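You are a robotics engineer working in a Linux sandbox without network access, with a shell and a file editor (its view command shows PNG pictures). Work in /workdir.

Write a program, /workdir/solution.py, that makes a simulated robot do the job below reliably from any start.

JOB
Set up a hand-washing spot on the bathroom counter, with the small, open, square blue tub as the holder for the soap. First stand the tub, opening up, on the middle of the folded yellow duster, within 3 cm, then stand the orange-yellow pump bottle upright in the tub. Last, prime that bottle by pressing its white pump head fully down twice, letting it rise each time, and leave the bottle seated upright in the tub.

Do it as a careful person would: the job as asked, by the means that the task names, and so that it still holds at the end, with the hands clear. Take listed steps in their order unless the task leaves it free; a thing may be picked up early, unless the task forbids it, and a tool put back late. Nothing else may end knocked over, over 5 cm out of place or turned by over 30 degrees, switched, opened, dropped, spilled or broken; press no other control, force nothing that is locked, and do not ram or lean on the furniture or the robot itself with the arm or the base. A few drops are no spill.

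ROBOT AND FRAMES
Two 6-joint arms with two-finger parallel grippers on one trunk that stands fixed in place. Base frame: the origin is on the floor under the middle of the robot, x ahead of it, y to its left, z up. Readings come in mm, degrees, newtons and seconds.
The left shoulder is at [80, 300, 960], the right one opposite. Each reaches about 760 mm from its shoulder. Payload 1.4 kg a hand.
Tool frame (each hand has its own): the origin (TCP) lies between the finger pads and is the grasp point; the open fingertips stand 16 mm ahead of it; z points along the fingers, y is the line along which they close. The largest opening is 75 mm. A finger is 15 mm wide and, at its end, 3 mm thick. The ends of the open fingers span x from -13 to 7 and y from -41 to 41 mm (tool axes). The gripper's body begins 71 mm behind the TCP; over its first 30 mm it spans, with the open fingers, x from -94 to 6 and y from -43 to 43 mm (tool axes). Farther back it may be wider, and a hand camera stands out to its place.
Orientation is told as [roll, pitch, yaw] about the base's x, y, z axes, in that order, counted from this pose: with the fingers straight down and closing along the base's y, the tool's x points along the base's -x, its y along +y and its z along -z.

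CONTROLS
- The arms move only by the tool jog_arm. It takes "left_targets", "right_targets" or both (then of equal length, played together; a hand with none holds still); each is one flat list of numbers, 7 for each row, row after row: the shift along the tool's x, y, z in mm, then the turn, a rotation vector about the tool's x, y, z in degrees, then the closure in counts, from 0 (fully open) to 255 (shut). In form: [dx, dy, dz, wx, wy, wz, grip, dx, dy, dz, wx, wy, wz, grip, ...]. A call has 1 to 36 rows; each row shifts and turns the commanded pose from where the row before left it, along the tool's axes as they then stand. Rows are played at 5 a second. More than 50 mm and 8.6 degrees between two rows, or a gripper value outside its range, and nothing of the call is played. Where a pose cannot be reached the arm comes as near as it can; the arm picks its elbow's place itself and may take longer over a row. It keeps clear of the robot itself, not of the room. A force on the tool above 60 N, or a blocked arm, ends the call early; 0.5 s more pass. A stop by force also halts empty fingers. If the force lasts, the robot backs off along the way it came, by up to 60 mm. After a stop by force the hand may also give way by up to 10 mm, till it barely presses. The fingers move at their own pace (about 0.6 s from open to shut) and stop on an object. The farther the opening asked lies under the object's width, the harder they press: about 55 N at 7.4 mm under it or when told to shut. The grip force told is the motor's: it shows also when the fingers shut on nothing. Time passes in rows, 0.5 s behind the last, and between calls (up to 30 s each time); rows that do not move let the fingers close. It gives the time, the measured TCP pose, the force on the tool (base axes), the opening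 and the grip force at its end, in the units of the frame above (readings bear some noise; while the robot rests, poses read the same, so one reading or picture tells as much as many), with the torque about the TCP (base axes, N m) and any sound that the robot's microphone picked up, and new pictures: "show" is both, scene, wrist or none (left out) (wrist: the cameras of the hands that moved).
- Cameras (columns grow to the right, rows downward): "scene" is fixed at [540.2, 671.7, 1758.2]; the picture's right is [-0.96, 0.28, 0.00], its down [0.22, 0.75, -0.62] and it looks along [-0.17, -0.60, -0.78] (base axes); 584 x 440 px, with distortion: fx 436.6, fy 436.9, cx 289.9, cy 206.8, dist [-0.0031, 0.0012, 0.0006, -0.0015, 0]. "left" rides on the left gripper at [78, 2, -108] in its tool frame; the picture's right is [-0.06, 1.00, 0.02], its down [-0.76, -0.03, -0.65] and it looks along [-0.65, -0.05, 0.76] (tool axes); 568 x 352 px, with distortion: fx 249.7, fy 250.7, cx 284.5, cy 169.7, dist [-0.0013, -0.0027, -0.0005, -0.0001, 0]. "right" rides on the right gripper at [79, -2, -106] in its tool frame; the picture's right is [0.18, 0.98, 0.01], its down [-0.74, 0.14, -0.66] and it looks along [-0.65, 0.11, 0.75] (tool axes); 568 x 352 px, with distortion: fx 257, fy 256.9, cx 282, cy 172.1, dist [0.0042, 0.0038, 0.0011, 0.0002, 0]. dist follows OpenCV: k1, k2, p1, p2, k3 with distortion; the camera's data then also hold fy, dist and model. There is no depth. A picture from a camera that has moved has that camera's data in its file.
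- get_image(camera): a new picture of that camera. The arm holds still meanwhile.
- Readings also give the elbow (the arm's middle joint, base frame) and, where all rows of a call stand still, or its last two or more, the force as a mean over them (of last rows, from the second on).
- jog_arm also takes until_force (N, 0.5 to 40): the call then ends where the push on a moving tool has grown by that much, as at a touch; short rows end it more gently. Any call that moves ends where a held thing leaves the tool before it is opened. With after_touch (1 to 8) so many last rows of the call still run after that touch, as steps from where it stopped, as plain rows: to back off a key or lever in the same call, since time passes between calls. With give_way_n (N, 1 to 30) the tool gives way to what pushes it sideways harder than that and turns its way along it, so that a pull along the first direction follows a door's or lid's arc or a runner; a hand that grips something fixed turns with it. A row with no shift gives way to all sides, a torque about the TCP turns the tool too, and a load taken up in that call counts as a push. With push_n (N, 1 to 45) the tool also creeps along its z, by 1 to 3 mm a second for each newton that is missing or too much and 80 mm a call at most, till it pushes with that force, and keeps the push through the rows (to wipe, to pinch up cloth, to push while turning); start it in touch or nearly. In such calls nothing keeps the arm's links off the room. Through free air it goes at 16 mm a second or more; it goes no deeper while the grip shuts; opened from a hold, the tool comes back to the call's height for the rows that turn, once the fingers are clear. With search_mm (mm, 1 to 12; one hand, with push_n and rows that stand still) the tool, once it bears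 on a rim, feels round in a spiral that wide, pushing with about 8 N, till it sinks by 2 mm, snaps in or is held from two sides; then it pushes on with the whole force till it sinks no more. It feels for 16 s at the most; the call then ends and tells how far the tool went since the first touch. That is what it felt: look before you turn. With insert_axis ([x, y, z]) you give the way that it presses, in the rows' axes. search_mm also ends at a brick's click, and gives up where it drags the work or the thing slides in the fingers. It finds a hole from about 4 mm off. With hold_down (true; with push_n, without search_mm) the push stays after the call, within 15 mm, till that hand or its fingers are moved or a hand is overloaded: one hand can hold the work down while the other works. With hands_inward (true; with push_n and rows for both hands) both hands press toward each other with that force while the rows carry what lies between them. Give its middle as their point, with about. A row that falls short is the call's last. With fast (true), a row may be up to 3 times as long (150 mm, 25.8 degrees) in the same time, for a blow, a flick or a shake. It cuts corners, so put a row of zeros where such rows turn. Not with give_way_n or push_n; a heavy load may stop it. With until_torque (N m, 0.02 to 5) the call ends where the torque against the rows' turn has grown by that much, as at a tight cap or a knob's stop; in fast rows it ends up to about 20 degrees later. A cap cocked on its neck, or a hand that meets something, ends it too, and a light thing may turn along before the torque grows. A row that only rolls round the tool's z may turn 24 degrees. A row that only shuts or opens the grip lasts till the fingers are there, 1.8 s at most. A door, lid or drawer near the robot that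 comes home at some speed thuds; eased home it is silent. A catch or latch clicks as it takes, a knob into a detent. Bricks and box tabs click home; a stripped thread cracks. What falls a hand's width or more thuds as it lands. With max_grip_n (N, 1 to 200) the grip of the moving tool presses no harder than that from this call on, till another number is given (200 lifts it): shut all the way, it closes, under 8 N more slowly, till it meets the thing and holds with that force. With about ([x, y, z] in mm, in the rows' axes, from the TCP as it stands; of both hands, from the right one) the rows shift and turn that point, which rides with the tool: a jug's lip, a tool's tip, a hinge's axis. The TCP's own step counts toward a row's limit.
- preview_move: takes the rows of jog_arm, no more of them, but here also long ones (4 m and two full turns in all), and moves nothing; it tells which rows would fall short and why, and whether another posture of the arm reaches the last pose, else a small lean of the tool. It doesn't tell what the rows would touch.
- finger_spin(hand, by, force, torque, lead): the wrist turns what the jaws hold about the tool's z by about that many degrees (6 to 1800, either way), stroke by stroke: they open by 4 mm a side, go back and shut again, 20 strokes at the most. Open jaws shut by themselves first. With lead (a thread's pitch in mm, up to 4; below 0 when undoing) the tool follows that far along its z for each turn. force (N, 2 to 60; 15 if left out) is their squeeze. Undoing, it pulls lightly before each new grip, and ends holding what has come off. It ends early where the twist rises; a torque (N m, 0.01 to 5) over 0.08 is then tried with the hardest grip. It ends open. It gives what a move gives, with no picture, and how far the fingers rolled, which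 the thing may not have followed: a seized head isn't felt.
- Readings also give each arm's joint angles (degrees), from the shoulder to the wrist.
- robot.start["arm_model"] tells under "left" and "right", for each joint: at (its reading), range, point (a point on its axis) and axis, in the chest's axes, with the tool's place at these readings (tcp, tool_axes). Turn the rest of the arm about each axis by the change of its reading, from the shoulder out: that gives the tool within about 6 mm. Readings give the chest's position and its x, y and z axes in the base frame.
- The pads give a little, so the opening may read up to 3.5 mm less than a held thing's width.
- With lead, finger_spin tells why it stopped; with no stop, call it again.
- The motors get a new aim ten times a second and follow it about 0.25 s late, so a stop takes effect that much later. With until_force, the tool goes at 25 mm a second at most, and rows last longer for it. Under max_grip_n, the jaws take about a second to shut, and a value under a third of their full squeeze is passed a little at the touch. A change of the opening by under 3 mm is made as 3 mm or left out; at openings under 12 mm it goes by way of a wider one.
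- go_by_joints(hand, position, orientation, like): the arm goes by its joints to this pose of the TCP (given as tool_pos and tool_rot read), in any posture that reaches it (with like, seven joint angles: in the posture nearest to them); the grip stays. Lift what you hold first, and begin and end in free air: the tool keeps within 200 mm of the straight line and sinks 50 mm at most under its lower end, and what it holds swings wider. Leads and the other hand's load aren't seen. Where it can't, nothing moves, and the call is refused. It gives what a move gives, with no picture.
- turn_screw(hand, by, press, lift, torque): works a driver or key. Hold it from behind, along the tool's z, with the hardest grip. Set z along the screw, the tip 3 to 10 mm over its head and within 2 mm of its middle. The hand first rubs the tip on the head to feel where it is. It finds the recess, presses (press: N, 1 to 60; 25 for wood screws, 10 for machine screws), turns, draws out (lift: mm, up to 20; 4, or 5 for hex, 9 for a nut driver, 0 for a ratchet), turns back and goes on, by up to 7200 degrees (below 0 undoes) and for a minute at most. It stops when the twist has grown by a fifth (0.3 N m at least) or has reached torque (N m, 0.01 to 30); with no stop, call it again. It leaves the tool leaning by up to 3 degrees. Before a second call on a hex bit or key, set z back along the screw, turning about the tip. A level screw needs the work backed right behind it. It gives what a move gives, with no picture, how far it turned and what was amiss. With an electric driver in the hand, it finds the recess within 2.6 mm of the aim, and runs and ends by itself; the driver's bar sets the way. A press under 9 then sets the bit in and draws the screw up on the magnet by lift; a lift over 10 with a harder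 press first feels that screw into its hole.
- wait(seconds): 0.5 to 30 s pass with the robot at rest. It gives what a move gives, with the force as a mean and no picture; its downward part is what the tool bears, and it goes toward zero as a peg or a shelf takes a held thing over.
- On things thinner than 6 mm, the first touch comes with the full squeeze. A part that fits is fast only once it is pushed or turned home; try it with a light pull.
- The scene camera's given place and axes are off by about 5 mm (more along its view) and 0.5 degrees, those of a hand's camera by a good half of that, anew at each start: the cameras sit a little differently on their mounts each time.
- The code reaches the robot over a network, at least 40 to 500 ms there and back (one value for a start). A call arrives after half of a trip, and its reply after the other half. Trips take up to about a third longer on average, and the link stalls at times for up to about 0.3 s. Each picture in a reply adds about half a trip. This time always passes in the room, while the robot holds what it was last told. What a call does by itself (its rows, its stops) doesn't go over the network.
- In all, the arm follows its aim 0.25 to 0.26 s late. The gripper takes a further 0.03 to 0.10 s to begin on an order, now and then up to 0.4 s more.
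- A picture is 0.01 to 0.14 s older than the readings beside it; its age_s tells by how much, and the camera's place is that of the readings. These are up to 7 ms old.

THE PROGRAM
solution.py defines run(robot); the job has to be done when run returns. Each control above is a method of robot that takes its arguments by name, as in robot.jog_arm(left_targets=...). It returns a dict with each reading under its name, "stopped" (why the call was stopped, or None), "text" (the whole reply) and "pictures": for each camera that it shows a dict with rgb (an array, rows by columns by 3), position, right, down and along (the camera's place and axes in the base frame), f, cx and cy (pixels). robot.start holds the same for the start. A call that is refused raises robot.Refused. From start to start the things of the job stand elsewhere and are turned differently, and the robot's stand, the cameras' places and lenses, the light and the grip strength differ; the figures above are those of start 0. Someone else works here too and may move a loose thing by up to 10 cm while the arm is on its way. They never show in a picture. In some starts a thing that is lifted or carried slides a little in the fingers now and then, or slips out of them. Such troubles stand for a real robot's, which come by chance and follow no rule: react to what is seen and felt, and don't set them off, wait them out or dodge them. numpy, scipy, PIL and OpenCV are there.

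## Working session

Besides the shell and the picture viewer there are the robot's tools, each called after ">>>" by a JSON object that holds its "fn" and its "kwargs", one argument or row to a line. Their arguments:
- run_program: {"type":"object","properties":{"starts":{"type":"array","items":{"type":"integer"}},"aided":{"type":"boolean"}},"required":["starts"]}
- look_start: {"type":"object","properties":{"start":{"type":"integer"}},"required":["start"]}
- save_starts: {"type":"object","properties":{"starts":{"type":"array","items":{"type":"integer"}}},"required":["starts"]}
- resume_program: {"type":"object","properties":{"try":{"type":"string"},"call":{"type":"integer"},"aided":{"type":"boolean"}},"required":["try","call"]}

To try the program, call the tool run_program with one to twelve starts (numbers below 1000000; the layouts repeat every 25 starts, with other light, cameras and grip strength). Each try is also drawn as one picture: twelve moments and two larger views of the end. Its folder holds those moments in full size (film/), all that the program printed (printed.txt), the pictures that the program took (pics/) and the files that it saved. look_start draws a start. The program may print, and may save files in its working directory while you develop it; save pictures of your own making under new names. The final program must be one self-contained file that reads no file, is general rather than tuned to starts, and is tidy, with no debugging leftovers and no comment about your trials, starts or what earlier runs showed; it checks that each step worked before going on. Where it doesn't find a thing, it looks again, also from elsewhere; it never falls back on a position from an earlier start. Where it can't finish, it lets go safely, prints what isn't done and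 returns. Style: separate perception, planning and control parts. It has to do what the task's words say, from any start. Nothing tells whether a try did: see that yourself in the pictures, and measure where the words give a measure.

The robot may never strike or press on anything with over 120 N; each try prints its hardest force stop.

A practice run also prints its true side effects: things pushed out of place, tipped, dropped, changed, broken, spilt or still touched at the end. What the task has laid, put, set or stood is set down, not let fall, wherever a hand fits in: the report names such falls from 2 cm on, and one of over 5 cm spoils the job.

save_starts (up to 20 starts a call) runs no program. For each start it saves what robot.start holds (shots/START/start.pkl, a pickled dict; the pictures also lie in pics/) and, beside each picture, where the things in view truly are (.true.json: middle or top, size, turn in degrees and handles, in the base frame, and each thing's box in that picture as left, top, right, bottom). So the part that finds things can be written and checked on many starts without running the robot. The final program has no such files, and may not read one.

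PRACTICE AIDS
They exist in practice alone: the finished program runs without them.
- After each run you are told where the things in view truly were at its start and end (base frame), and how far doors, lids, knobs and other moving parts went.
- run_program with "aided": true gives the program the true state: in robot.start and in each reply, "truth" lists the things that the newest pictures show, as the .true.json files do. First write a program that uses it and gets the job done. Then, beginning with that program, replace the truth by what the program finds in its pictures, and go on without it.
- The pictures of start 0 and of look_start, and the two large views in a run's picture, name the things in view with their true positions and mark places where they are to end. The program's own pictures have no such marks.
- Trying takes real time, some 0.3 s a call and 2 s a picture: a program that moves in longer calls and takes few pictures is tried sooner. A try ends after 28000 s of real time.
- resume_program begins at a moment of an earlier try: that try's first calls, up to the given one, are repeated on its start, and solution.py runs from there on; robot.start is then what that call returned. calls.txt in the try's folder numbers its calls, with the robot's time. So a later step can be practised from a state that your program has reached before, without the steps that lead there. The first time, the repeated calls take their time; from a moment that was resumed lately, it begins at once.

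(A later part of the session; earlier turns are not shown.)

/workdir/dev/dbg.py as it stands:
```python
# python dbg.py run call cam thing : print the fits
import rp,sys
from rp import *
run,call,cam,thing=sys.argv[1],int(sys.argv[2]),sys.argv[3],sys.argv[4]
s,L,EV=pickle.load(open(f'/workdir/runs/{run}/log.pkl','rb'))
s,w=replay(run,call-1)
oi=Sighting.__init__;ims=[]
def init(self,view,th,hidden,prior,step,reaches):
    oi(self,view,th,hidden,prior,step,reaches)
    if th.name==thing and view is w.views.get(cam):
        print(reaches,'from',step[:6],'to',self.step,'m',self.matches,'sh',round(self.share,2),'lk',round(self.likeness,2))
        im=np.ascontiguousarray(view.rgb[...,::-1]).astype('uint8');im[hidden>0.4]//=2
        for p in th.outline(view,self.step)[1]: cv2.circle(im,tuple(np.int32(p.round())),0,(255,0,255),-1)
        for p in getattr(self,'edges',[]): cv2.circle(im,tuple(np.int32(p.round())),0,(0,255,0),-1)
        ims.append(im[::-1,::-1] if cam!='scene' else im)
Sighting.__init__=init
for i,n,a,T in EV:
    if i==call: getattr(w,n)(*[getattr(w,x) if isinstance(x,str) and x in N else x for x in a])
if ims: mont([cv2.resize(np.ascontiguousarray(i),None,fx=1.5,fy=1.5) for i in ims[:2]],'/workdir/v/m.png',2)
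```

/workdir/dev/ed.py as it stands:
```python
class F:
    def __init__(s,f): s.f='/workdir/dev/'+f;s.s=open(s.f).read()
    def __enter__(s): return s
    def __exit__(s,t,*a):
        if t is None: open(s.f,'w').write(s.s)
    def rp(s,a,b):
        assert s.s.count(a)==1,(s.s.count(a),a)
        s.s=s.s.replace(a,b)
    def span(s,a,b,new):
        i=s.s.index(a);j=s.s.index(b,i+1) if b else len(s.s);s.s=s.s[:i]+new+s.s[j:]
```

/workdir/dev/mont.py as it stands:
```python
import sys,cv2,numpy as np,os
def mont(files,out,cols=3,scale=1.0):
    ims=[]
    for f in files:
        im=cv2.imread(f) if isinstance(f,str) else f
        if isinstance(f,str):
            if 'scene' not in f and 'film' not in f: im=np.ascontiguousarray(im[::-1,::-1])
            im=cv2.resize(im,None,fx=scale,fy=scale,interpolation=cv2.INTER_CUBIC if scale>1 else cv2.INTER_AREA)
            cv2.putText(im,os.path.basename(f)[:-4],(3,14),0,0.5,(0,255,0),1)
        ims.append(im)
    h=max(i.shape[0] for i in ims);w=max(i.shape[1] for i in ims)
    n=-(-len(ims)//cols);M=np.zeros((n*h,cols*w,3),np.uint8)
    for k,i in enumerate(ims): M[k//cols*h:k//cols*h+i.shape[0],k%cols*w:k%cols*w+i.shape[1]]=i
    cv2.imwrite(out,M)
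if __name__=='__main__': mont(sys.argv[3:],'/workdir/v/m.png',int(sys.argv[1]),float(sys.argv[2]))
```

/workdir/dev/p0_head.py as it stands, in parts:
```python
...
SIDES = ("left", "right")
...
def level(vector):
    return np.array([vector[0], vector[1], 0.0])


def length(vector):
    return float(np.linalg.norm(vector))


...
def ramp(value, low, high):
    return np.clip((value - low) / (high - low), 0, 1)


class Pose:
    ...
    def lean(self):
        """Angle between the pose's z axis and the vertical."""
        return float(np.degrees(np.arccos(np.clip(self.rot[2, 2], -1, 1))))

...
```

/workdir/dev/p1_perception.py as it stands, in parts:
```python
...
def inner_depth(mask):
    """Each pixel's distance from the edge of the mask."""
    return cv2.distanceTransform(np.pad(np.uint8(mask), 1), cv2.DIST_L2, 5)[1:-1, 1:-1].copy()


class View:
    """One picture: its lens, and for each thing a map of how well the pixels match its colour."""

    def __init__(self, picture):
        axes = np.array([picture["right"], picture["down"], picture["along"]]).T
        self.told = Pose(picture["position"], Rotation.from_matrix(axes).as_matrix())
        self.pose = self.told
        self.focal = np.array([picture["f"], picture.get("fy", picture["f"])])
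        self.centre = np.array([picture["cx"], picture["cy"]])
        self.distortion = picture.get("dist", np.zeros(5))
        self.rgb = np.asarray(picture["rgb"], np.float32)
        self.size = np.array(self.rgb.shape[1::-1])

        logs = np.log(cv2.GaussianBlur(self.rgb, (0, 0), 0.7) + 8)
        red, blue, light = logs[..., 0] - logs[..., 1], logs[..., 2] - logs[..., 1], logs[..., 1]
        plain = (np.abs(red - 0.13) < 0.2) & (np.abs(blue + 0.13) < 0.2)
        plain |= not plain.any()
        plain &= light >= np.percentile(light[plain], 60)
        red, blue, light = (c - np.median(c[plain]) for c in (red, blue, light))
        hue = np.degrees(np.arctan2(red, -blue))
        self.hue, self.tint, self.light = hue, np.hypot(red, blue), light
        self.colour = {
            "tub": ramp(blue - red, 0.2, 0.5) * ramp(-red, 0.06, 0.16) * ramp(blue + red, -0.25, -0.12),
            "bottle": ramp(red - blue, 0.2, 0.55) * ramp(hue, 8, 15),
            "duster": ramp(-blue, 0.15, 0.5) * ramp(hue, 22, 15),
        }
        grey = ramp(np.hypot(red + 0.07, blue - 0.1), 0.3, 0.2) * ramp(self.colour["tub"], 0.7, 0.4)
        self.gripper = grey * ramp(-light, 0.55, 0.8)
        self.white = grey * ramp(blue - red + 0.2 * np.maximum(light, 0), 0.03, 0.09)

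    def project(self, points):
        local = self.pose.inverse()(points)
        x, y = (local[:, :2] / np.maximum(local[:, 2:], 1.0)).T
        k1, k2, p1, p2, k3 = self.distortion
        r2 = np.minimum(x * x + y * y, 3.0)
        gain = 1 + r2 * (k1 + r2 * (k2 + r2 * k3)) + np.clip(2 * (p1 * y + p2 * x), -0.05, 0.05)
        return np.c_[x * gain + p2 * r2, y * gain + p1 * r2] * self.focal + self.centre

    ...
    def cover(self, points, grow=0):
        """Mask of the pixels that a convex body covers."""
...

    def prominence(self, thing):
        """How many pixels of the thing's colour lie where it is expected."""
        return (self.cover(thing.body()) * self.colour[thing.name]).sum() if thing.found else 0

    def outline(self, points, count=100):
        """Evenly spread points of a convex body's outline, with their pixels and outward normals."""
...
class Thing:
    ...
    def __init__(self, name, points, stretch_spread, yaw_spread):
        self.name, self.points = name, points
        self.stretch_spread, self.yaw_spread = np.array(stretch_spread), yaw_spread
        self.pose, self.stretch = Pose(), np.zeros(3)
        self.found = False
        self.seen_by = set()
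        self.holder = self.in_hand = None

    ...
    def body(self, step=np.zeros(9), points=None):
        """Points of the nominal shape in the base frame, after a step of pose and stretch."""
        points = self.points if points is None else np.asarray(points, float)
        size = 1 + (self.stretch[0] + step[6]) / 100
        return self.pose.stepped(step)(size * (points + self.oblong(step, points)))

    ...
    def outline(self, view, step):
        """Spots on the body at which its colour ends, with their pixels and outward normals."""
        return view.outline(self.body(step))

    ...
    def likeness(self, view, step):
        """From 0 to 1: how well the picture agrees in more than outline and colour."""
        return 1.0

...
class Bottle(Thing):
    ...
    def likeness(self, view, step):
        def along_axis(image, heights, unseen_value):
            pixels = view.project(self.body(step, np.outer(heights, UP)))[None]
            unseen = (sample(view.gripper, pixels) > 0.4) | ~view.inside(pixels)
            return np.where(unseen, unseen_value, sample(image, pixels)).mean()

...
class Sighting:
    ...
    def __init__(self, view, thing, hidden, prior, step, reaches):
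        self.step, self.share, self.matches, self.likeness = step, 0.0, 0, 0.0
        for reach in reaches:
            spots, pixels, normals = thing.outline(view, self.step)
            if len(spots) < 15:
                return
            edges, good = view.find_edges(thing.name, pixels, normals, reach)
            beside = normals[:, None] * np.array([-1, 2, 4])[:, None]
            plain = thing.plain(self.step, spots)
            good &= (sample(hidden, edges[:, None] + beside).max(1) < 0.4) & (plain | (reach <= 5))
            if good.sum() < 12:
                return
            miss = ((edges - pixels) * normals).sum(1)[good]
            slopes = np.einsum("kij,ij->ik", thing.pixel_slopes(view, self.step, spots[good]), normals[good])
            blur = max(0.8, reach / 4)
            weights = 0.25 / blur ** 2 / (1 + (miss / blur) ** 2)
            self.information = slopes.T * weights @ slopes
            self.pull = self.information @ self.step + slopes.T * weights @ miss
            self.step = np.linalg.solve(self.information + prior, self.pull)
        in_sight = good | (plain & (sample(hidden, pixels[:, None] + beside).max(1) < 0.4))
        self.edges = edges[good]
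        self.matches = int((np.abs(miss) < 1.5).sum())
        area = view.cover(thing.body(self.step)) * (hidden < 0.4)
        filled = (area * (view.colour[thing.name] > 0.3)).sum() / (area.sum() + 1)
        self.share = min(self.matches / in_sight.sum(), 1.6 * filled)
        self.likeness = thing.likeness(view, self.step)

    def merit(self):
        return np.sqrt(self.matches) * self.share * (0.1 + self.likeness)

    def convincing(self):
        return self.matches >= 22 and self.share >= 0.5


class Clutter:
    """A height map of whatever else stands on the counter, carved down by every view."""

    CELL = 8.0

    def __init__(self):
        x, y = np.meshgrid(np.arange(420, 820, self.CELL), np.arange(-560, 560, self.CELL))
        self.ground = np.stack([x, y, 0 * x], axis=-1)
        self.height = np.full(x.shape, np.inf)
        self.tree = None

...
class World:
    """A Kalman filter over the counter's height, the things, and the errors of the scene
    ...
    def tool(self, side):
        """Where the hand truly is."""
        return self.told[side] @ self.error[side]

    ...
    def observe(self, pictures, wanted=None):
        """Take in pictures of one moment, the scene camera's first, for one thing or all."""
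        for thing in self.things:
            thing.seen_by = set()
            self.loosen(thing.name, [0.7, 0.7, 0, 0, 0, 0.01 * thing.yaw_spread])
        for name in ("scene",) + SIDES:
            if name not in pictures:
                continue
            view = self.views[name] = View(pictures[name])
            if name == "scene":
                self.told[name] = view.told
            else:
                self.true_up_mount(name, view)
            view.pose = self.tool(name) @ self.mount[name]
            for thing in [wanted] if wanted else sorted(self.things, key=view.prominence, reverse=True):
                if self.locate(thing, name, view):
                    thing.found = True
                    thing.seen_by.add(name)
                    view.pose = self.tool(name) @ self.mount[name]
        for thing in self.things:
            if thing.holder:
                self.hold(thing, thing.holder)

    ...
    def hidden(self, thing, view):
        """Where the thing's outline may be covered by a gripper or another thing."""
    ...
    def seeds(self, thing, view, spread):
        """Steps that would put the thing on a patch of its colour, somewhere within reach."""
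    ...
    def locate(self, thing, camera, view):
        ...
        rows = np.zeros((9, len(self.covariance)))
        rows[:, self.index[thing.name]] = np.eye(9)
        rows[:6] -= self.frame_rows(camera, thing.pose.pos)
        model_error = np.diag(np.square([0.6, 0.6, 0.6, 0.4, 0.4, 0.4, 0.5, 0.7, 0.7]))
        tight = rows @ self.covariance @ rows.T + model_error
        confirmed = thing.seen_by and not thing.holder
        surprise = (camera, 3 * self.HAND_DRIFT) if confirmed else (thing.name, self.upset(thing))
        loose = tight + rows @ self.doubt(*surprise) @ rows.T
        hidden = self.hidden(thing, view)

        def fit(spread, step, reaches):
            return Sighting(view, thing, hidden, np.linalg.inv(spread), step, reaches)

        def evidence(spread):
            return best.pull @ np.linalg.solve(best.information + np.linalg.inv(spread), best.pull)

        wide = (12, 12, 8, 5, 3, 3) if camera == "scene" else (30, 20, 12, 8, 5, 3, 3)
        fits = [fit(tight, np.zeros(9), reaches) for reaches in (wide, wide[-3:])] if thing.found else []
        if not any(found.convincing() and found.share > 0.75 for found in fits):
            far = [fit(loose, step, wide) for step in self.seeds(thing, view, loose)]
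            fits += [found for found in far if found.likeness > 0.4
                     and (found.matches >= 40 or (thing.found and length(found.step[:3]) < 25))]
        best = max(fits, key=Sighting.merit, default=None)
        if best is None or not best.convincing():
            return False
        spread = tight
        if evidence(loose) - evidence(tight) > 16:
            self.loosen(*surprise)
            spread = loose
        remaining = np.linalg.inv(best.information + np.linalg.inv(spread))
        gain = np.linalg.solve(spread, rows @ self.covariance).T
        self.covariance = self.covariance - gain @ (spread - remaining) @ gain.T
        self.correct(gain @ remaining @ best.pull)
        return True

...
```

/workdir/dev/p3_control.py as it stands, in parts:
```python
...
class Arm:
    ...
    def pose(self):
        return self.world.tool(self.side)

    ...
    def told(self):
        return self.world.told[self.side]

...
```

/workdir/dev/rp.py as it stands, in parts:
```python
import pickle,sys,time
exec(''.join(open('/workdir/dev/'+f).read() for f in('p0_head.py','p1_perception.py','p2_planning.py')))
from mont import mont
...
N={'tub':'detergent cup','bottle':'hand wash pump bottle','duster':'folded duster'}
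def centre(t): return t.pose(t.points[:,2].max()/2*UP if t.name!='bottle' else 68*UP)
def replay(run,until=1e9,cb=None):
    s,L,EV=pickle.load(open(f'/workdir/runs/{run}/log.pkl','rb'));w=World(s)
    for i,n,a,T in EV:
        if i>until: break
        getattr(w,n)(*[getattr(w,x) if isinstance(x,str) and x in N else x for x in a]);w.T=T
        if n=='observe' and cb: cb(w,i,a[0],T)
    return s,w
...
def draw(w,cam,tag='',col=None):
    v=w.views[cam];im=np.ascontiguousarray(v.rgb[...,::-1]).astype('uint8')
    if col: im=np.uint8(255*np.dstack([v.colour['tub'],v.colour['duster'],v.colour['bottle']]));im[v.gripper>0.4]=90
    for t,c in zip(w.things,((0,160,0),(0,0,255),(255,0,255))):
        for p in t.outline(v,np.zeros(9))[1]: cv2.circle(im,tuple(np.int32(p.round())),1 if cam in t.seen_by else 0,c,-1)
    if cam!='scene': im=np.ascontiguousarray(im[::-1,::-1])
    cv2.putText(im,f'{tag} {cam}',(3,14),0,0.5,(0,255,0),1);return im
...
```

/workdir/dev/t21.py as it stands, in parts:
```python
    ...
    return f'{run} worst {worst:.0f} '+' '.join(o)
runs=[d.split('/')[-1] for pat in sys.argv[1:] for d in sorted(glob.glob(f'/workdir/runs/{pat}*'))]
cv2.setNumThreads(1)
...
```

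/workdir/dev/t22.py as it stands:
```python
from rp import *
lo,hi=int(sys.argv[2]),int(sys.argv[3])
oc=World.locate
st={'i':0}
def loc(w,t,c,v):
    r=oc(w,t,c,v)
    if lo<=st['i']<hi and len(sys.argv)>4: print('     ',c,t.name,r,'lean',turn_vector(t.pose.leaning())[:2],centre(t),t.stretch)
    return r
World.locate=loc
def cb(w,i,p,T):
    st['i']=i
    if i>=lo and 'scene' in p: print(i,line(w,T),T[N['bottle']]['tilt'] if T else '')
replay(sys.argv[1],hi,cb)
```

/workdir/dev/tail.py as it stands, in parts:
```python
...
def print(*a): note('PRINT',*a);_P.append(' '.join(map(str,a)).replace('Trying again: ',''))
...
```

View /workdir/v/m.png

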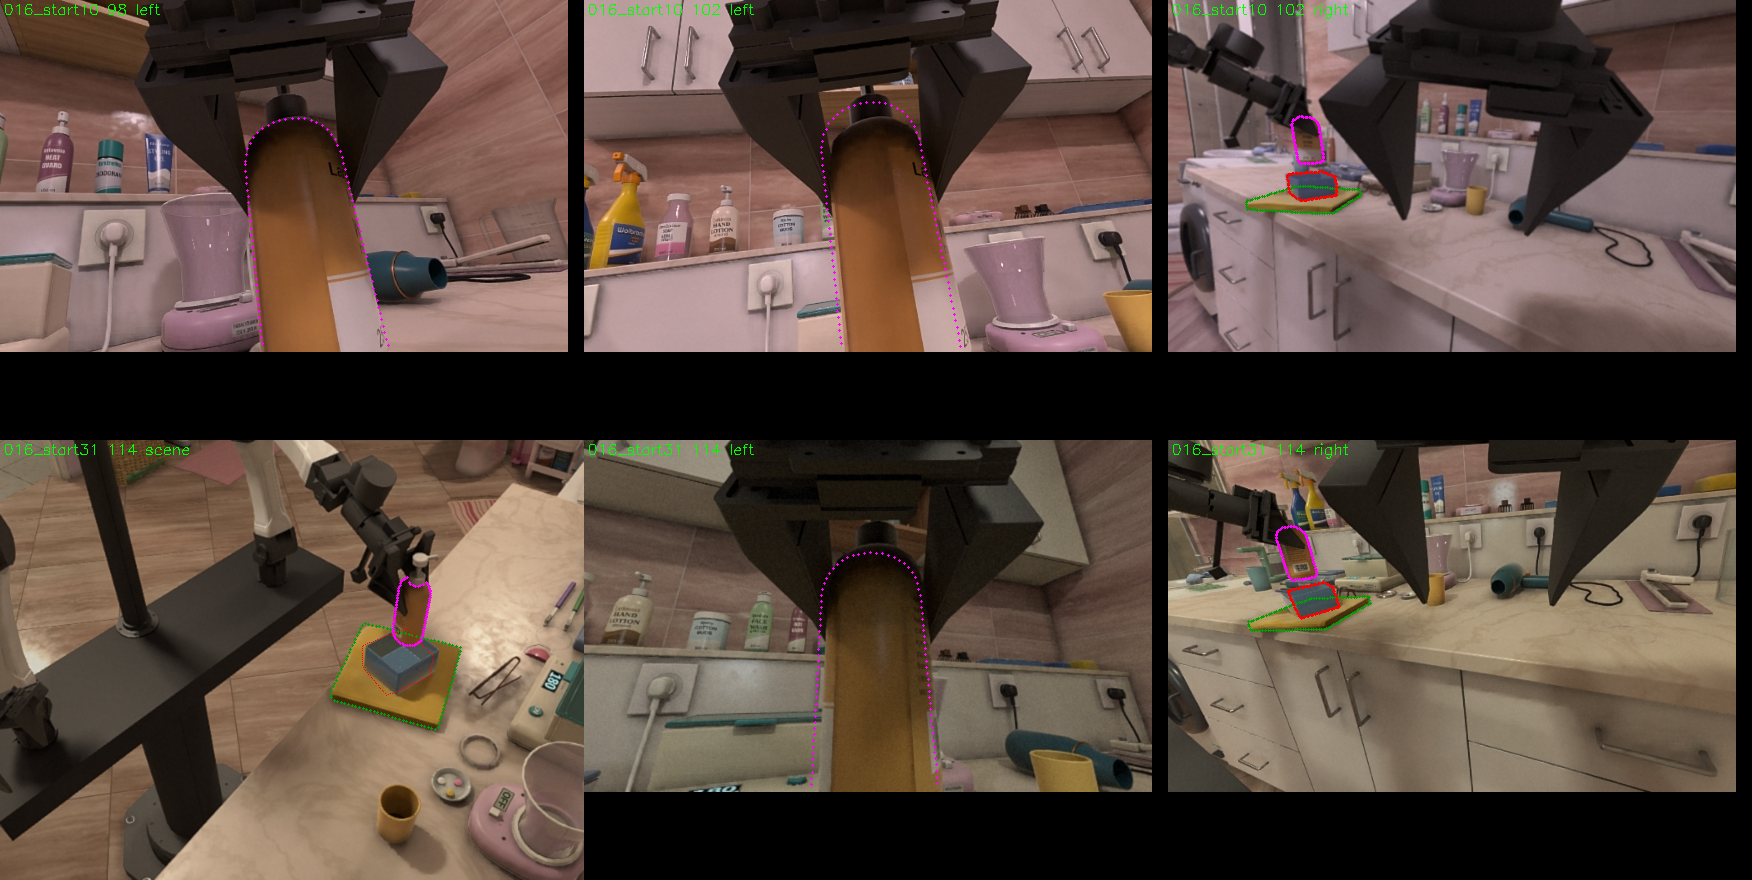

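```bash
cd /workdir/dev && cat > t23.py <<'E'
# zoom on a thing: python t23.py thing run:call:cam ...
from rp import *
name=sys.argv[1];ims=[]
for spec in sys.argv[2:]:
    run,c,cam=spec.split(':');s,w=replay(run,int(c));t=getattr(w,name);v=w.views[cam]
    px=v.project(t.body());m=(px.min(0)+px.max(0))/2;h=int(np.ptp(px,axis=0).max()*0.75)
    M=np.array([[140/h,0,140-m[0]*140/h],[0,140/h,140-m[1]*140/h]])
    a=cv2.warpAffine(np.uint8(v.rgb[...,::-1]),M,(280,280),flags=cv2.INTER_CUBIC)
    im=np.uint8(255*np.dstack([v.colour['tub'],v.colour['duster'],v.colour['bottle']]));im[w.hidden(t,v)>0.4]=90
    b=cv2.warpAffine(im,M,(280,280))
    for p in t.outline(v,np.zeros(9))[1]: cv2.circle(b,tuple(np.int32(M@[*p,1])),1,(255,255,255),-1)
    cv2.putText(a,spec[4:]+('' if cam in t.seen_by else ' UNSEEN'),(2,12),0,0.4,(0,0,255),1)
    ims.append(np.vstack([a,b]))
mont(ims,'/workdir/v/m.png',6)
E
python t23.py tub 016_start31:51:scene 016_start31:91:scene 016_start31:95:scene 016_start31:95:right 016_start31:95:left 016_start31:114:scene 016_start10:102:scene 016_start28:99:scene 016_start29:57:scene 016_start30:106:scene 016_start35:161:scene 016_start61:93:scene; python dbg.py 016_start31 95 scene tub >/tmp/o; cat /tmp/o;  python dbg.py 016_start10 102 left bottle; python t23.py tub 016_start31:51:scene 016_start31:91:scene 016_start31:95:scene 016_start31:95:right 016_start31:95:left 016_start31:114:scene 016_start10:102:scene 016_start28:99:scene 016_start29:57:scene 016_start30:106:scene 016_start35:161:scene 016_start61:93:scene
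```

```text
(12, 12, 8, 5, 3, 3) from [0. 0. 0. 0. 0. 0.] to [ 0.8  1.   0.1 -0.1 -0.1  0.1 -0.  -0.2 -0.3] m 45 sh 0.45 lk 1.0
(5, 3, 3) from [0. 0. 0. 0. 0. 0.] to [ 0.9  0.9  0.1 -0.1 -0.1  0.1 -0.  -0.2 -0.3] m 45 sh 0.45 lk 1.0
(12, 12, 8, 5, 3, 3) from [14.1 25.   0.  -0.   0.  -0.1] to [ 0.5  7.5 -0.3 -0.2 -0.1 -6.3 -0.2 -6.5 -0. ] m 38 sh 0.38 lk 1.0
(12, 12, 8, 5, 3, 3) from [14.1 25.   0.  -0.   0.  29.9] to [15.9 11.2 -0.1 -0.   0.1 30.3 -0.   0.8  0.1] m 25 sh 0.26 lk 1.0
(12, 12, 8, 5, 3, 3) from [ 14.1  25.    0.   -0.    0.  -30.1] to [  9.1  16.2  -0.1   0.   -0.  -39.   -0.1  -2.6  -0. ] m 17 sh 0.18 lk 1.0
(12, 12, 8, 5, 3, 3) from [  6.2 -17.2  -0.    0.   -0.    0.1] to [ 2.   3.1 -0.3 -0.2 -0.2 -0.4 -0.2 -4.2 -0.2] m 40 sh 0.4 lk 1.0
(12, 12, 8, 5, 3, 3) from [  6.2 -17.2  -0.    0.   -0.   30.1] to [-2.6  2.1 -0.4 -0.1  0.   4.4 -0.3  1.3  0. ] m 31 sh 0.33 lk 1.0
(12, 12, 8, 5, 3, 3) from [  6.2 -17.2  -0.    0.   -0.  -29.9] to [ 2.7  4.9 -0.5 -0.1 -0.2 -1.9 -0.3 -6.5  0. ] m 41 sh 0.41 lk 1.0
(30, 20, 12, 8, 5, 3, 3) from [0. 0. 0. 0. 0. 0.] to [ 0.5  0.4 -0.2 -0.3 -0.5 -0.  -0.1 -0.2 -0.2] m 43 sh 0.65 lk 0.28
(5, 3, 3) from [0. 0. 0. 0. 0. 0.] to [ 0.5  0.5 -0.2 -0.1 -0.4 -0.  -0.  -0.  -0.1] m 41 sh 0.63 lk 0.28
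(30, 20, 12, 8, 5, 3, 3) from [-5.2  1.  15.1 -0.9 -4.7  0. ] to [ 5.1 -0.5 15.2 -2.2 -8.5 -0.  -0.   0.  -0.6] m 44 sh 0.56 lk 0.48
(30, 20, 12, 8, 5, 3, 3) from [  1.6   1.3 -16.4  -2.6   2.9  -0. ] to [ 4.  -0.5 -1.6 -1.3 -4.   0.  -0.   0.1 -0.1] m 45 sh 0.68 lk 0.33
(30, 20, 12, 8, 5, 3, 3) from [ -4.    2.2 -38.3  -9.1  -6.1   0. ] to [ 3.9 -0.6 -1.6 -1.3 -3.8  0.  -0.   0.  -0.1] m 45 sh 0.69 lk 0.33
```

View /workdir/v/m.png

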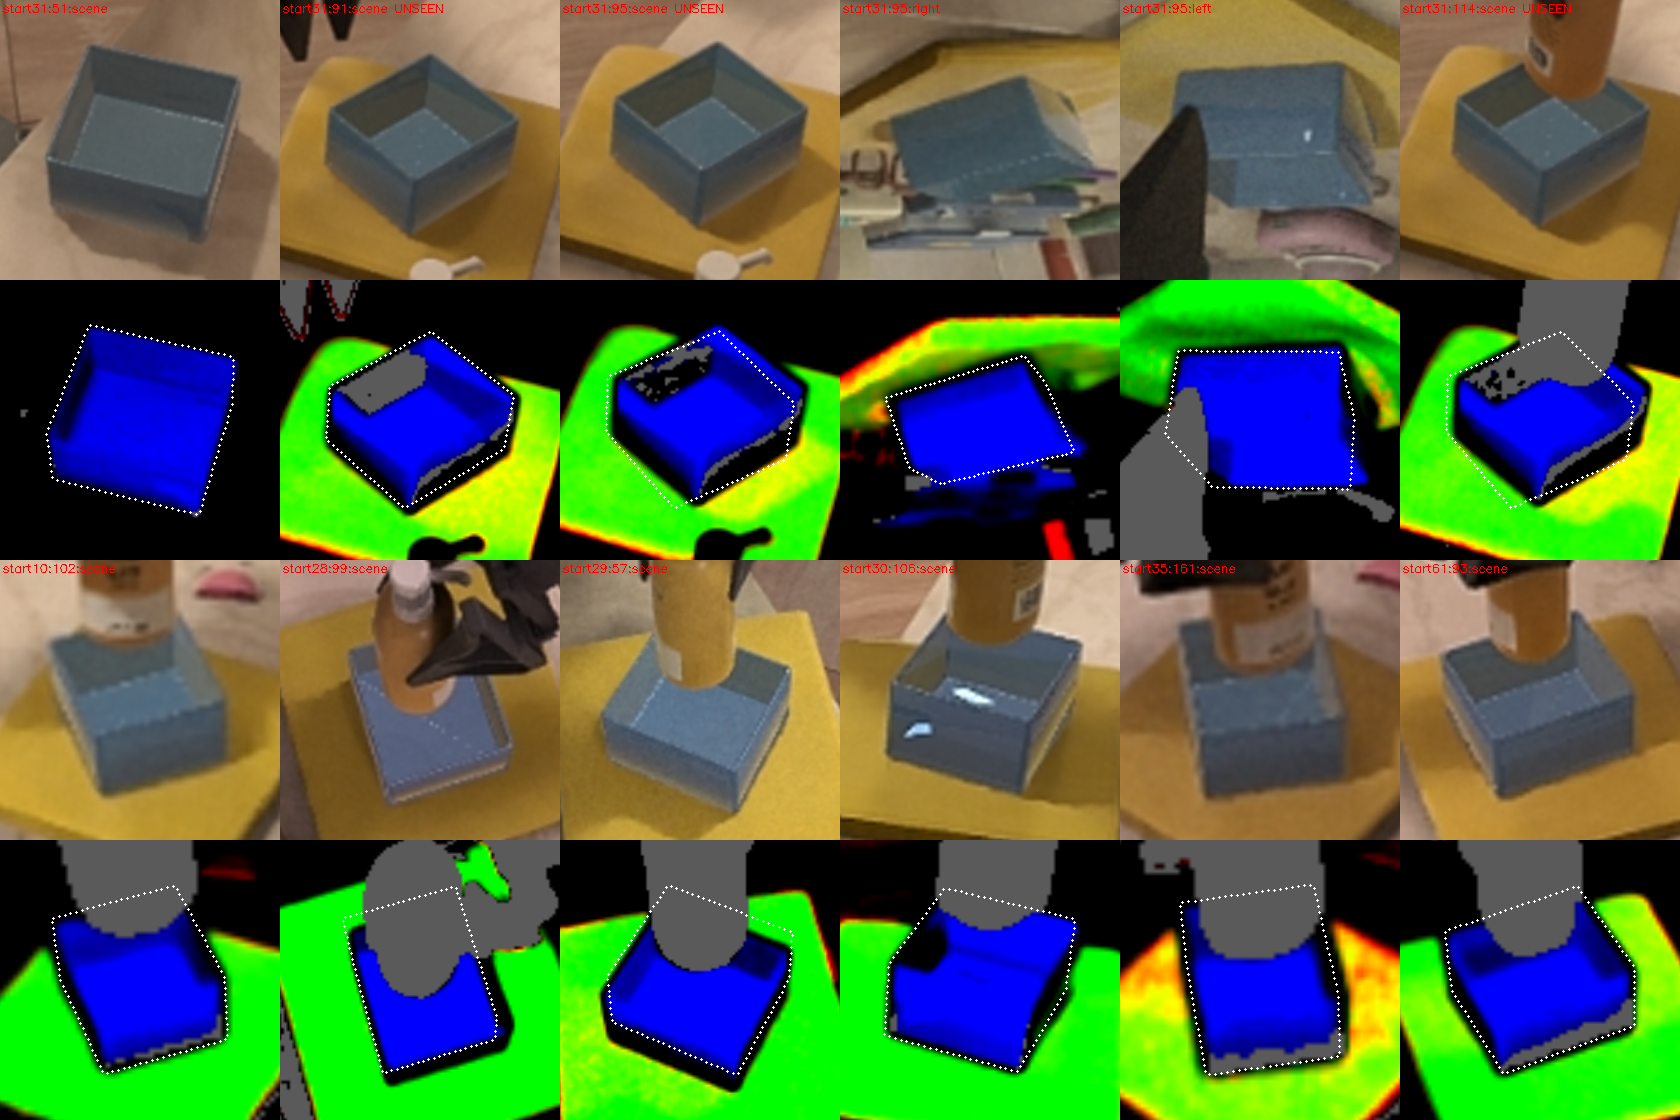

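```bash
cd /workdir/dev && cp p1_perception.py p1_old.py && cat > t24.py <<'E'
# replay: relative errors (tub-duster when on duster, bottle-tub when held/in) and lean errors
from rp import *
import glob
from multiprocessing import Pool
def one(run):
    A=[];B=[];C=[];Dl=[];worst=0;un=0;lo=[]
    ol=World.loosen
    def cb(w,i,p,T):
        nonlocal worst,un
        if i<4 or 'scene' not in p: return
        E={t.name:centre(t)-T[N[t.name]]['centre'] for t in w.things}
        for t in w.things:
            if t.seen_by: worst=max(worst,length(E[t.name]))
        if not w.tub.holder and length(w.tub.pose.pos-w.duster.pose.pos)<70:
            A.append(length(level(E['tub']-E['duster'])));Dl.append(w.tub.pose.lean());un+='scene' not in w.tub.seen_by
            if length(level(w.bottle.pose.pos-w.tub.pose.pos))<40: B.append(length(level(E['bottle']-E['tub'])))
        if w.bottle.holder: C.append(abs(w.bottle.pose.lean()-T[N['bottle']]['tilt']))
    s,w=replay(run,cb=cb)
    f=lambda a:f'{np.mean(a or [0]):.1f}/{np.max(a or [0]):.1f}'
    return f'{run} worst {worst:.0f} t-d {f(A)} b-t {f(B)} blean {f(C)} tlean {f(Dl)} unseen {un} size {w.tub.stretch}'
runs=[d.split('/')[-1] for pat in sys.argv[1:] for d in sorted(glob.glob(f'/workdir/runs/{pat}*'))]
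cv2.setNumThreads(1)
with Pool(2) as p:
    for l in p.imap(one,runs): print(l)
E
OMP_NUM_THREADS=1 python t24.py 016
python - <<'E'
from ed import F
with F('p1_perception.py') as f:
    f.rp('''    def __init__(self, picture):
        axes''','''    def __init__(self, picture, gripper_darkness=0.55):
        axes''')
    f.rp('ramp(-light, 0.55, 0.8)','ramp(-light - gripper_darkness, 0, 0.25)')
    f.rp('''            view = self.views[name] = View(pictures[name])
''','''            view = self.views[name] = View(pictures[name], 0.85 if name == "scene" else 0.55)
''')
    f.rp('''    def prominence(self, thing):''','''    def see_through_tub(self, duster):
        """Before the duster the translucent tub loses its blue, so all that isn't yellow counts as tub."""
        yellow = np.maximum(self.colour["duster"], self.colour["bottle"])
        backdrop = inner_depth(self.cover(duster.body())) > 4
        self.colour["tub"] = np.maximum(self.colour["tub"], backdrop * (1 - yellow))

    def prominence(self, thing):''')
    f.rp('''        hidden = self.hidden(thing, view)

''','''        hidden = self.hidden(thing, view)
        if thing is self.tub and camera in self.duster.seen_by:
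            view.see_through_tub(self.duster)

''')
    f.span('''        fits = [fit(tight, np.zeros(9), reaches)''','''        spread = tight
''','''        expected = [fit(tight, np.zeros(9), reaches) for reaches in (wide, wide[-3:]) if thing.found]
        fits = [(1.15 * found.merit(), found) for found in expected]
        if not any(found.merit() and found.share > 0.75 for found in expected):
            for step in self.seeds(thing, view, loose):
                found = fit(loose, step, wide)
                if thing.found and length(found.step[:3]) < 25:
                    fits.append((found.merit(), found))
                elif found.matches >= 40 and (likeness := thing.likeness(view, found.step)) > 0.4:
                    fits.append((likeness * found.merit(), found))
        merit, best = max(fits, key=lambda option: option[0], default=(0, None))
        if not merit:
            return False
''')
    f.rp('self.step, self.share, self.matches, self.likeness = step, 0.0, 0, 0.0','self.step, self.share, self.matches = step, 0.0, 0')
    f.span('''        self.likeness = thing.likeness(view, self.step)
''','''

class Clutter''','''
    def merit(self):
        """How good the fit is; 0 if it doesn't convince."""
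        return np.sqrt(self.matches) * self.share * (self.matches >= 22 and self.share >= 0.5)
''')
E
sed -n '/def locate/,/def correct/p' p1_perception.py | tail -32; python --version; OMP_NUM_THREADS=1 python t24.py 016
```

```text
016_start10 worst 9 t-d 3.0/8.4 b-t 3.5/7.0 blean 3.6/6.0 tlean 2.1/3.2 unseen 5 size [-2.5  6.2 -0. ]
016_start28 worst 19 t-d 9.7/10.8 b-t 5.8/7.1 blean 0.4/0.7 tlean 1.0/1.2 unseen 1 size [-2.7 -8.2 -0.1]
016_start29 worst 17 t-d 5.9/12.0 b-t 10.5/13.5 blean 0.3/0.4 tlean 1.4/1.8 unseen 0 size [-3.7 -1.7  0. ]
016_start30 worst 11 t-d 4.3/6.6 b-t 3.9/7.2 blean 0.5/1.0 tlean 0.9/1.5 unseen 2 size [-2.5 -5.9 -0. ]
016_start31 worst 27 t-d 9.2/22.9 b-t 14.3/25.1 blean 0.7/1.2 tlean 3.7/4.0 unseen 7 size [-4.   2.8  0.1]
016_start35 worst 23 t-d 2.3/16.0 b-t 6.4/15.2 blean 1.7/2.9 tlean 1.8/2.3 unseen 4 size [-4.3  0.6  0.1]
016_start36 worst 11 t-d 3.6/4.3 b-t 2.6/2.9 blean 0.5/0.6 tlean 1.0/1.4 unseen 0 size [-3.3 -6.9  0. ]
016_start61 worst 12 t-d 2.2/3.4 b-t 1.0/2.2 blean 0.7/0.9 tlean 1.5/1.8 unseen 1 size [-4.2 -5.2  0. ]
            view.see_through_tub(self.duster)

        def fit(spread, step, reaches):
            return Sighting(view, thing, hidden, np.linalg.inv(spread), step, reaches)

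        def evidence(spread):
            return best.pull @ np.linalg.solve(best.information + np.linalg.inv(spread), best.pull)

        wide = (12, 12, 8, 5, 3, 3) if camera == "scene" else (30, 20, 12, 8, 5, 3, 3)
        expected = [fit(tight, np.zeros(9), reaches) for reaches in (wide, wide[-3:]) if thing.found]
        fits = [(1.15 * found.merit(), found) for found in expected]
        if not any(found.merit() and found.share > 0.75 for found in expected):
            for step in self.seeds(thing, view, loose):
                found = fit(loose, step, wide)
                if thing.found and length(found.step[:3]) < 25:
                    fits.append((found.merit(), found))
                elif found.matches >= 40 and (likeness := thing.likeness(view, found.step)) > 0.4:
                    fits.append((likeness * found.merit(), found))
        merit, best = max(fits, key=lambda option: option[0], default=(0, None))
        if not merit:
            return False
        spread = tight
        if evidence(loose) - evidence(tight) > 16:
            self.loosen(*surprise)
            spread = loose
        remaining = np.linalg.inv(best.information + np.linalg.inv(spread))
        gain = np.linalg.solve(spread, rows @ self.covariance).T
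        self.covariance = self.covariance - gain @ (spread - remaining) @ gain.T
        self.correct(gain @ remaining @ best.pull)
        return True

    def correct(self, change):
Python 3.13.15
016_start10 worst 9 t-d 3.0/8.5 b-t 2.4/3.7 blean 0.2/0.4 tlean 2.0/2.7 unseen 0 size [-1.1  5.7 -0. ]
016_start28 worst 10 t-d 0.9/2.3 b-t 1.0/1.6 blean 0.4/0.9 tlean 1.4/2.0 unseen 1 size [-0.4 -4.8 -0. ]
016_start29 worst 12 t-d 3.5/6.8 b-t 1.3/1.7 blean 0.4/0.6 tlean 1.3/1.6 unseen 0 size [-2.2 -6.   0. ]
016_start30 worst 10 t-d 3.1/8.4 b-t 3.0/4.9 blean 0.4/0.8 tlean 1.3/1.6 unseen 0 size [-1.9 -6.5 -0. ]
016_start31 worst 12 t-d 1.7/2.8 b-t 4.4/5.9 blean 0.5/0.8 tlean 3.0/3.3 unseen 0 size [-3.2  6.5  0. ]
016_start35 worst 37 t-d 6.0/28.1 b-t 6.7/9.9 blean 1.8/4.0 tlean 1.1/1.9 unseen 0 size [-3.1 -3.1  0.1]
016_start36 worst 10 t-d 3.2/4.8 b-t 1.3/3.3 blean 0.6/0.7 tlean 0.8/1.0 unseen 0 size [-1.6 -6.2 -0. ]
016_start61 worst 14 t-d 1.7/6.3 b-t 1.1/2.8 blean 0.8/1.0 tlean 1.2/1.4 unseen 1 size [-3.2 -5.5  0. ]
```

```bash
cd /workdir/dev && python t22.py 016_start35 0 190 | cut -c1-130; python t22.py 016_start35 0 70 1 | grep -A0 "tub True" | awk 'NR%3==1' | cut -c1-120
```

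```text
0 z840 | d s   l0 [546. 223. 849.] | t s   l0 [ 510. -323.  867.] | b s   l0 [582. -30. 908.] 
5 z873 | d lrs l0 e[-5  5 -2] | t lrs l0 e[-2  3 -2] | b ls  l0 e[-2  4 -3] 0
8 z875 | d s   l0 e[-6  4  0] | t rs  l0 e[-6 -4  0] | b rs  l0 e[-4  2 -1] 0
12 z875 | d lrs l0 e[-8  2 -1] | t lrs l0 e[-5 -2 -1] | b ls  l0 e[-6  0 -2] 0
15 z874 | d rs  l0 e[-7  1 -1] | t r   l0 e[-4 -1 -1] | b rs  l0 e[-5  0 -2] 0
19 z873 | d s   l0 e[-7  1 -2] | t rs  l0 e[-3 -1 -2] | b rs  l0 e[-5  0 -3] 0
23 z873 | d s   l0 e[-7  1 -2] | t rs  l0 e[-4  0 -2] | b rs  l0 e[-5  0 -3] 0
28 z874 | d s   l0 e[-8  1 -2] | t rs  l1 e[-3  1 -1] | b rs  l0 e[-6  0 -2] 0
32 z874 | d ls  l0 e[-8  0 -1] | t lrs l1 e[-4  2 -1] | b lr  l0 e[-7  0 -2] 0
42 z874 | d rs  l0 e[-8  0 -1] | t rs  l1 e[-5  1  0] | b r   l0 e[-7  0 -2] 0
46 z873 | d lrs l0 e[-7  0 -3] | t lrs l1 e[-4  1 -1] | b ls  l0 e[-5  0 -4] 0
49 z873 | d s   l0 e[-7  0 -2] | t rs  l1 e[-5  1  0] | b rs  l0 e[-6 -1 -3] 0
54 z874 | d s   l0 e[-7  0 -2] | t r   l1 e[-4  1  0] | b rs  l0 e[-5 -1 -3] 0
57 z873 | d s   l0 e[-7  0 -2] | t r   l1 e[-5  2  0] | b s   l0 e[-5 -1 -3] 0
61 z874 | d s   l0 e[-7  0 -2] | t r   l0 e[-4 -1  1] | b s   l0 e[-5 -1 -3] 0
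65 z874 | d lrs l0 e[-9  0 -1] | t lrs l2 e[-7 -5 -4] | b ls  l0 e[-7 -1 -2] 0
69 z874 | d lrs l0 e[-9 -1 -1] | t lrs l1 e[-16   3   3] | b ls  l0 e[-8 -1 -2] 0
78 z874 | d rs  l0 e[-11   0  -1] | t rs  l2 e[-17   2   1] | b s   l0 e[-8 -1 -2] 0
82 z874 | d lrs l0 e[-10  -2  -1] | t lrs l2 e[-11  -2  -1] | b ls  l0 e[-8 -1 -2] 0
85 z874 | d ls  l0 e[-11  -3  -1] | t ls  l2 e[-11  -3  -1] | b s   l0 e[-8 -2 -2] 0
89 z874 | d ls  l0 e[-11  -3  -1] | t ls  l2 e[-10  -3  -1] | b ls  l0 e[-8 -2 -2] 0
93 z875 | d ls  l0 e[-11  -3  -1] | t ls  l2 e[-11  -4  -1] | b s   l0 e[-8 -2 -2] 0
100 z875 | d ls  l0 e[-12  -4   0] | t ls  l2 e[-11  -4   0] | b ls  l0 e[-9 -2 -1] 0
104 z875 | d lrs l0 e[-11  -3   0] | t lrs l1 e[-9 -9  2] | b s   l0 e[-8 -1 -1] 0
108 z875 | d lrs l0 e[-11  -3   0] | t lrs l1 e[-10 -10   1] | b s   l0 e[-8 -1 -1] 0
118 z875 | d ls  l0 e[-10  -4   0] | t ls  l0 e[-9 -6  0] | b ls  l0 e[-7 -1 -1] 0
122 z875 | d lrs l0 e[-10  -4   0] | t lrs l1 e[-9 -6  0] | b ls  l0 e[-7 -1 -1] 0
125 z875 | d s   l0 e[-9 -4 -1] | t s   l1 e[-8 -6  0] | b ls  l0 e[-7 -1 -2] 0
129 z874 | d s   l0 e[-10  -4  -1] | t s   l1 e[-8 -6  0] | b ls  l0 e[-6 -1 -2] 0
132 z874 | d s   l0 e[-10  -4  -1] | t s   l1 e[-26 -16   0] | b ls  l0 e[-7  0 -2] 0
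142 z874 | d lrs l0 e[-9 -5 -1] | t lrs l1 e[-8 -7  0] | b lrs l0 e[-5  0 -2] 0
145 z873 | d s   l0 e[-8 -5 -2] | t s   l1 e[-7 -7 -1] | b ls  l0 e[-4  0 -3] 0
149 z873 | d s   l0 e[-8 -5 -2] | t s   l1 e[ -5 -12  -1] | b ls  l0 e[-4  1 -3] 0
152 z873 | d s   l0 e[-9 -5 -2] | t s   l1 e[-24 -28  -1] | b ls  l0 e[-4  1 -3] 0
157 z873 | d s   l0 e[-9 -5 -2] | t s   l1 e[-20 -11  -1] | b ls  l5 e[-1  0  4] 1
161 z873 | d rs  l0 e[-9 -4 -2] | t rs  l1 e[-8 -9 -1] | b lrs l9 e[-7  1 -3] 6
166 z873 | d rs  l0 e[-9 -4 -2] | t rs  l1 e[-7 -9 -1] | b lrs l4 e[-5  0 -3] 4
171 z873 | d rs  l0 e[-9 -5 -2] | t rs  l1 e[ -7 -10  -1] | b lrs l4 e[ -6   0 -12] 4
183 z873 | d ls  l0 e[-9 -4 -1] | t ls  l1 e[-8 -8  0] | b ls  l0 e[-8 -6  0] 1
187 z873 | d lrs l0 e[-7 -5 -2] | t lrs l1 e[-7 -9 -1] | b lrs l0 e[-7 -6 -1] 1
      scene tub True lean [ 0. -0.] [ 510.5 -323.6  873.7] [-1.8  5.1 -0. ]
--
      right tub True lean [ 0. -0.] [ 497.6 -347.4  899. ] [-3.6  5.3  0. ]
      right tub True lean [ 0.  -0.1] [ 500.3 -286.4  901.9] [-3.4  7.8  0. ]
--
      right tub True lean [ 0.  -0.1] [ 500.  -283.6  902.2] [-3.7  7.2  0. ]
--
--
--
      right tub True lean [-0.1  0.9] [ 499.5 -278.   926.3] [-3.8  5.9 -0. ]
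--
      right tub True lean [-1.2 -0.4] [ 488.5 -164.9  932.9] [-3.9  6.2  0. ]
--
      scene tub True lean [ 1.1 -0.4] [ 493.  -165.5  903. ] [-4.   6.1  0. ]
--
      scene tub True lean [ 0.1 -0.9] [ 493.8 -165.7  901.6] [-3.8  6.1  0. ]
      right tub True lean [ 0.3 -1. ] [ 493.5 -165.8  902.7] [-3.8  6.1  0. ]
--
      scene tub True lean [ 0.7 -0. ] [482.8 147.  943.7] [-3.7  6.3  0. ]
--
      scene tub True lean [-0.4 -1. ] [494.6 144.6 932.9] [-3.8  6.4  0. ]
--
```

```bash
cd /workdir/dev && python - <<'E'
from ed import F
with F('p1_perception.py') as f:
    f.rp('''        self.opening = {side: start[side + "_width"] for side in SIDES}
''','''        self.opening = {side: start[side + "_width"] for side in SIDES}
        self.elbow = {side: start[side + "_elbow"] for side in SIDES}
''')
    f.rp('''            self.told[side], self.opening[side] = told, reply[side + "_width"]
''','''            self.told[side] = told
            self.opening[side], self.elbow[side] = reply[side + "_width"], reply[side + "_elbow"]
''')
    f.rp('''    def true_up_mount(self''','''    def forearm(self, side):
        """Points whose convex hull holds the arm from elbow to wrist."""
        ends = np.array([self.elbow[side], self.tool(side)([-44, 0, -240])])
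        return np.concatenate([ends + corner for corner in itertools.product((-26, 26), repeat=3)])

    def true_up_mount(self''')
    f.rp('''            view.pose = self.tool(name) @ self.mount[name]
            for thing in [wanted]''','''            view.pose = self.tool(name) @ self.mount[name]
            view.robot = np.maximum.reduce([view.robot] + [view.cover(self.forearm(side))
                                                           for side in SIDES if side != name])
            for thing in [wanted]''')
E
sed -i 's/view\.gripper/view.robot/g; s/self\.gripper = /self.robot = /' p1_perception.py rp.py; sed -i 's/v\.gripper/v.robot/' rp.py; grep -n "gripper" p1_perception.py; OMP_NUM_THREADS=1 python t24.py 016_start35;  python dbg.py 016_start35 157 left bottle; python dbg.py 016_start35 171 left bottle; python t23.py duster 016_start35:132:scene 016_start35:152:scene 016_start35:157:scene 016_start35:69:scene 016_start35:78:scene 016_start10:98:scene
```

```text
39:    def __init__(self, picture, gripper_darkness=0.55):
63:        self.robot = grey * ramp(-light - gripper_darkness, 0, 0.25)
495:        """Where the thing's outline may be covered by a gripper or another thing."""
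016_start35 worst 36 t-d 5.9/27.6 b-t 6.5/9.5 blean 1.7/3.8 tlean 1.0/1.5 unseen 0 size [-3.1 -3.2  0.1]Traceback (most recent call last):
  File "/workdir/dev/dbg.py", line 18, in <module>
    if i==call: getattr(w,n)(*[getattr(w,x) if isinstance(x,str) and x in N else x for x in a])
                ~~~~~~~~~~~~^^^^^^^^^^^^^^^^^^^^^^^^^^^^^^^^^^^^^^^^^^^^^^^^^^^^^^^^^^^^^^^^^^^
  File "<string>", line 594, in observe
  File "<string>", line 660, in locate
  File "<string>", line 654, in fit
  File "/workdir/dev/dbg.py", line 11, in init
    print(reaches,'from',step[:6],'to',self.step,'m',self.matches,'sh',round(self.share,2),'lk',round(self.likeness,2))
                                                                                                      ^^^^^^^^^^^^^
AttributeError: 'Sighting' object has no attribute 'likeness'
Traceback (most recent call last):
  File "/workdir/dev/dbg.py", line 18, in <module>
    if i==call: getattr(w,n)(*[getattr(w,x) if isinstance(x,str) and x in N else x for x in a])
                ~~~~~~~~~~~~^^^^^^^^^^^^^^^^^^^^^^^^^^^^^^^^^^^^^^^^^^^^^^^^^^^^^^^^^^^^^^^^^^^
  File "<string>", line 594, in observe
  File "<string>", line 660, in locate
  File "<string>", line 654, in fit
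  File "/workdir/dev/dbg.py", line 11, in init
    print(reaches,'from',step[:6],'to',self.step,'m',self.matches,'sh',round(self.share,2),'lk',round(self.likeness,2))
                                                                                                      ^^^^^^^^^^^^^
AttributeError: 'Sighting' object has no attribute 'likeness'
```

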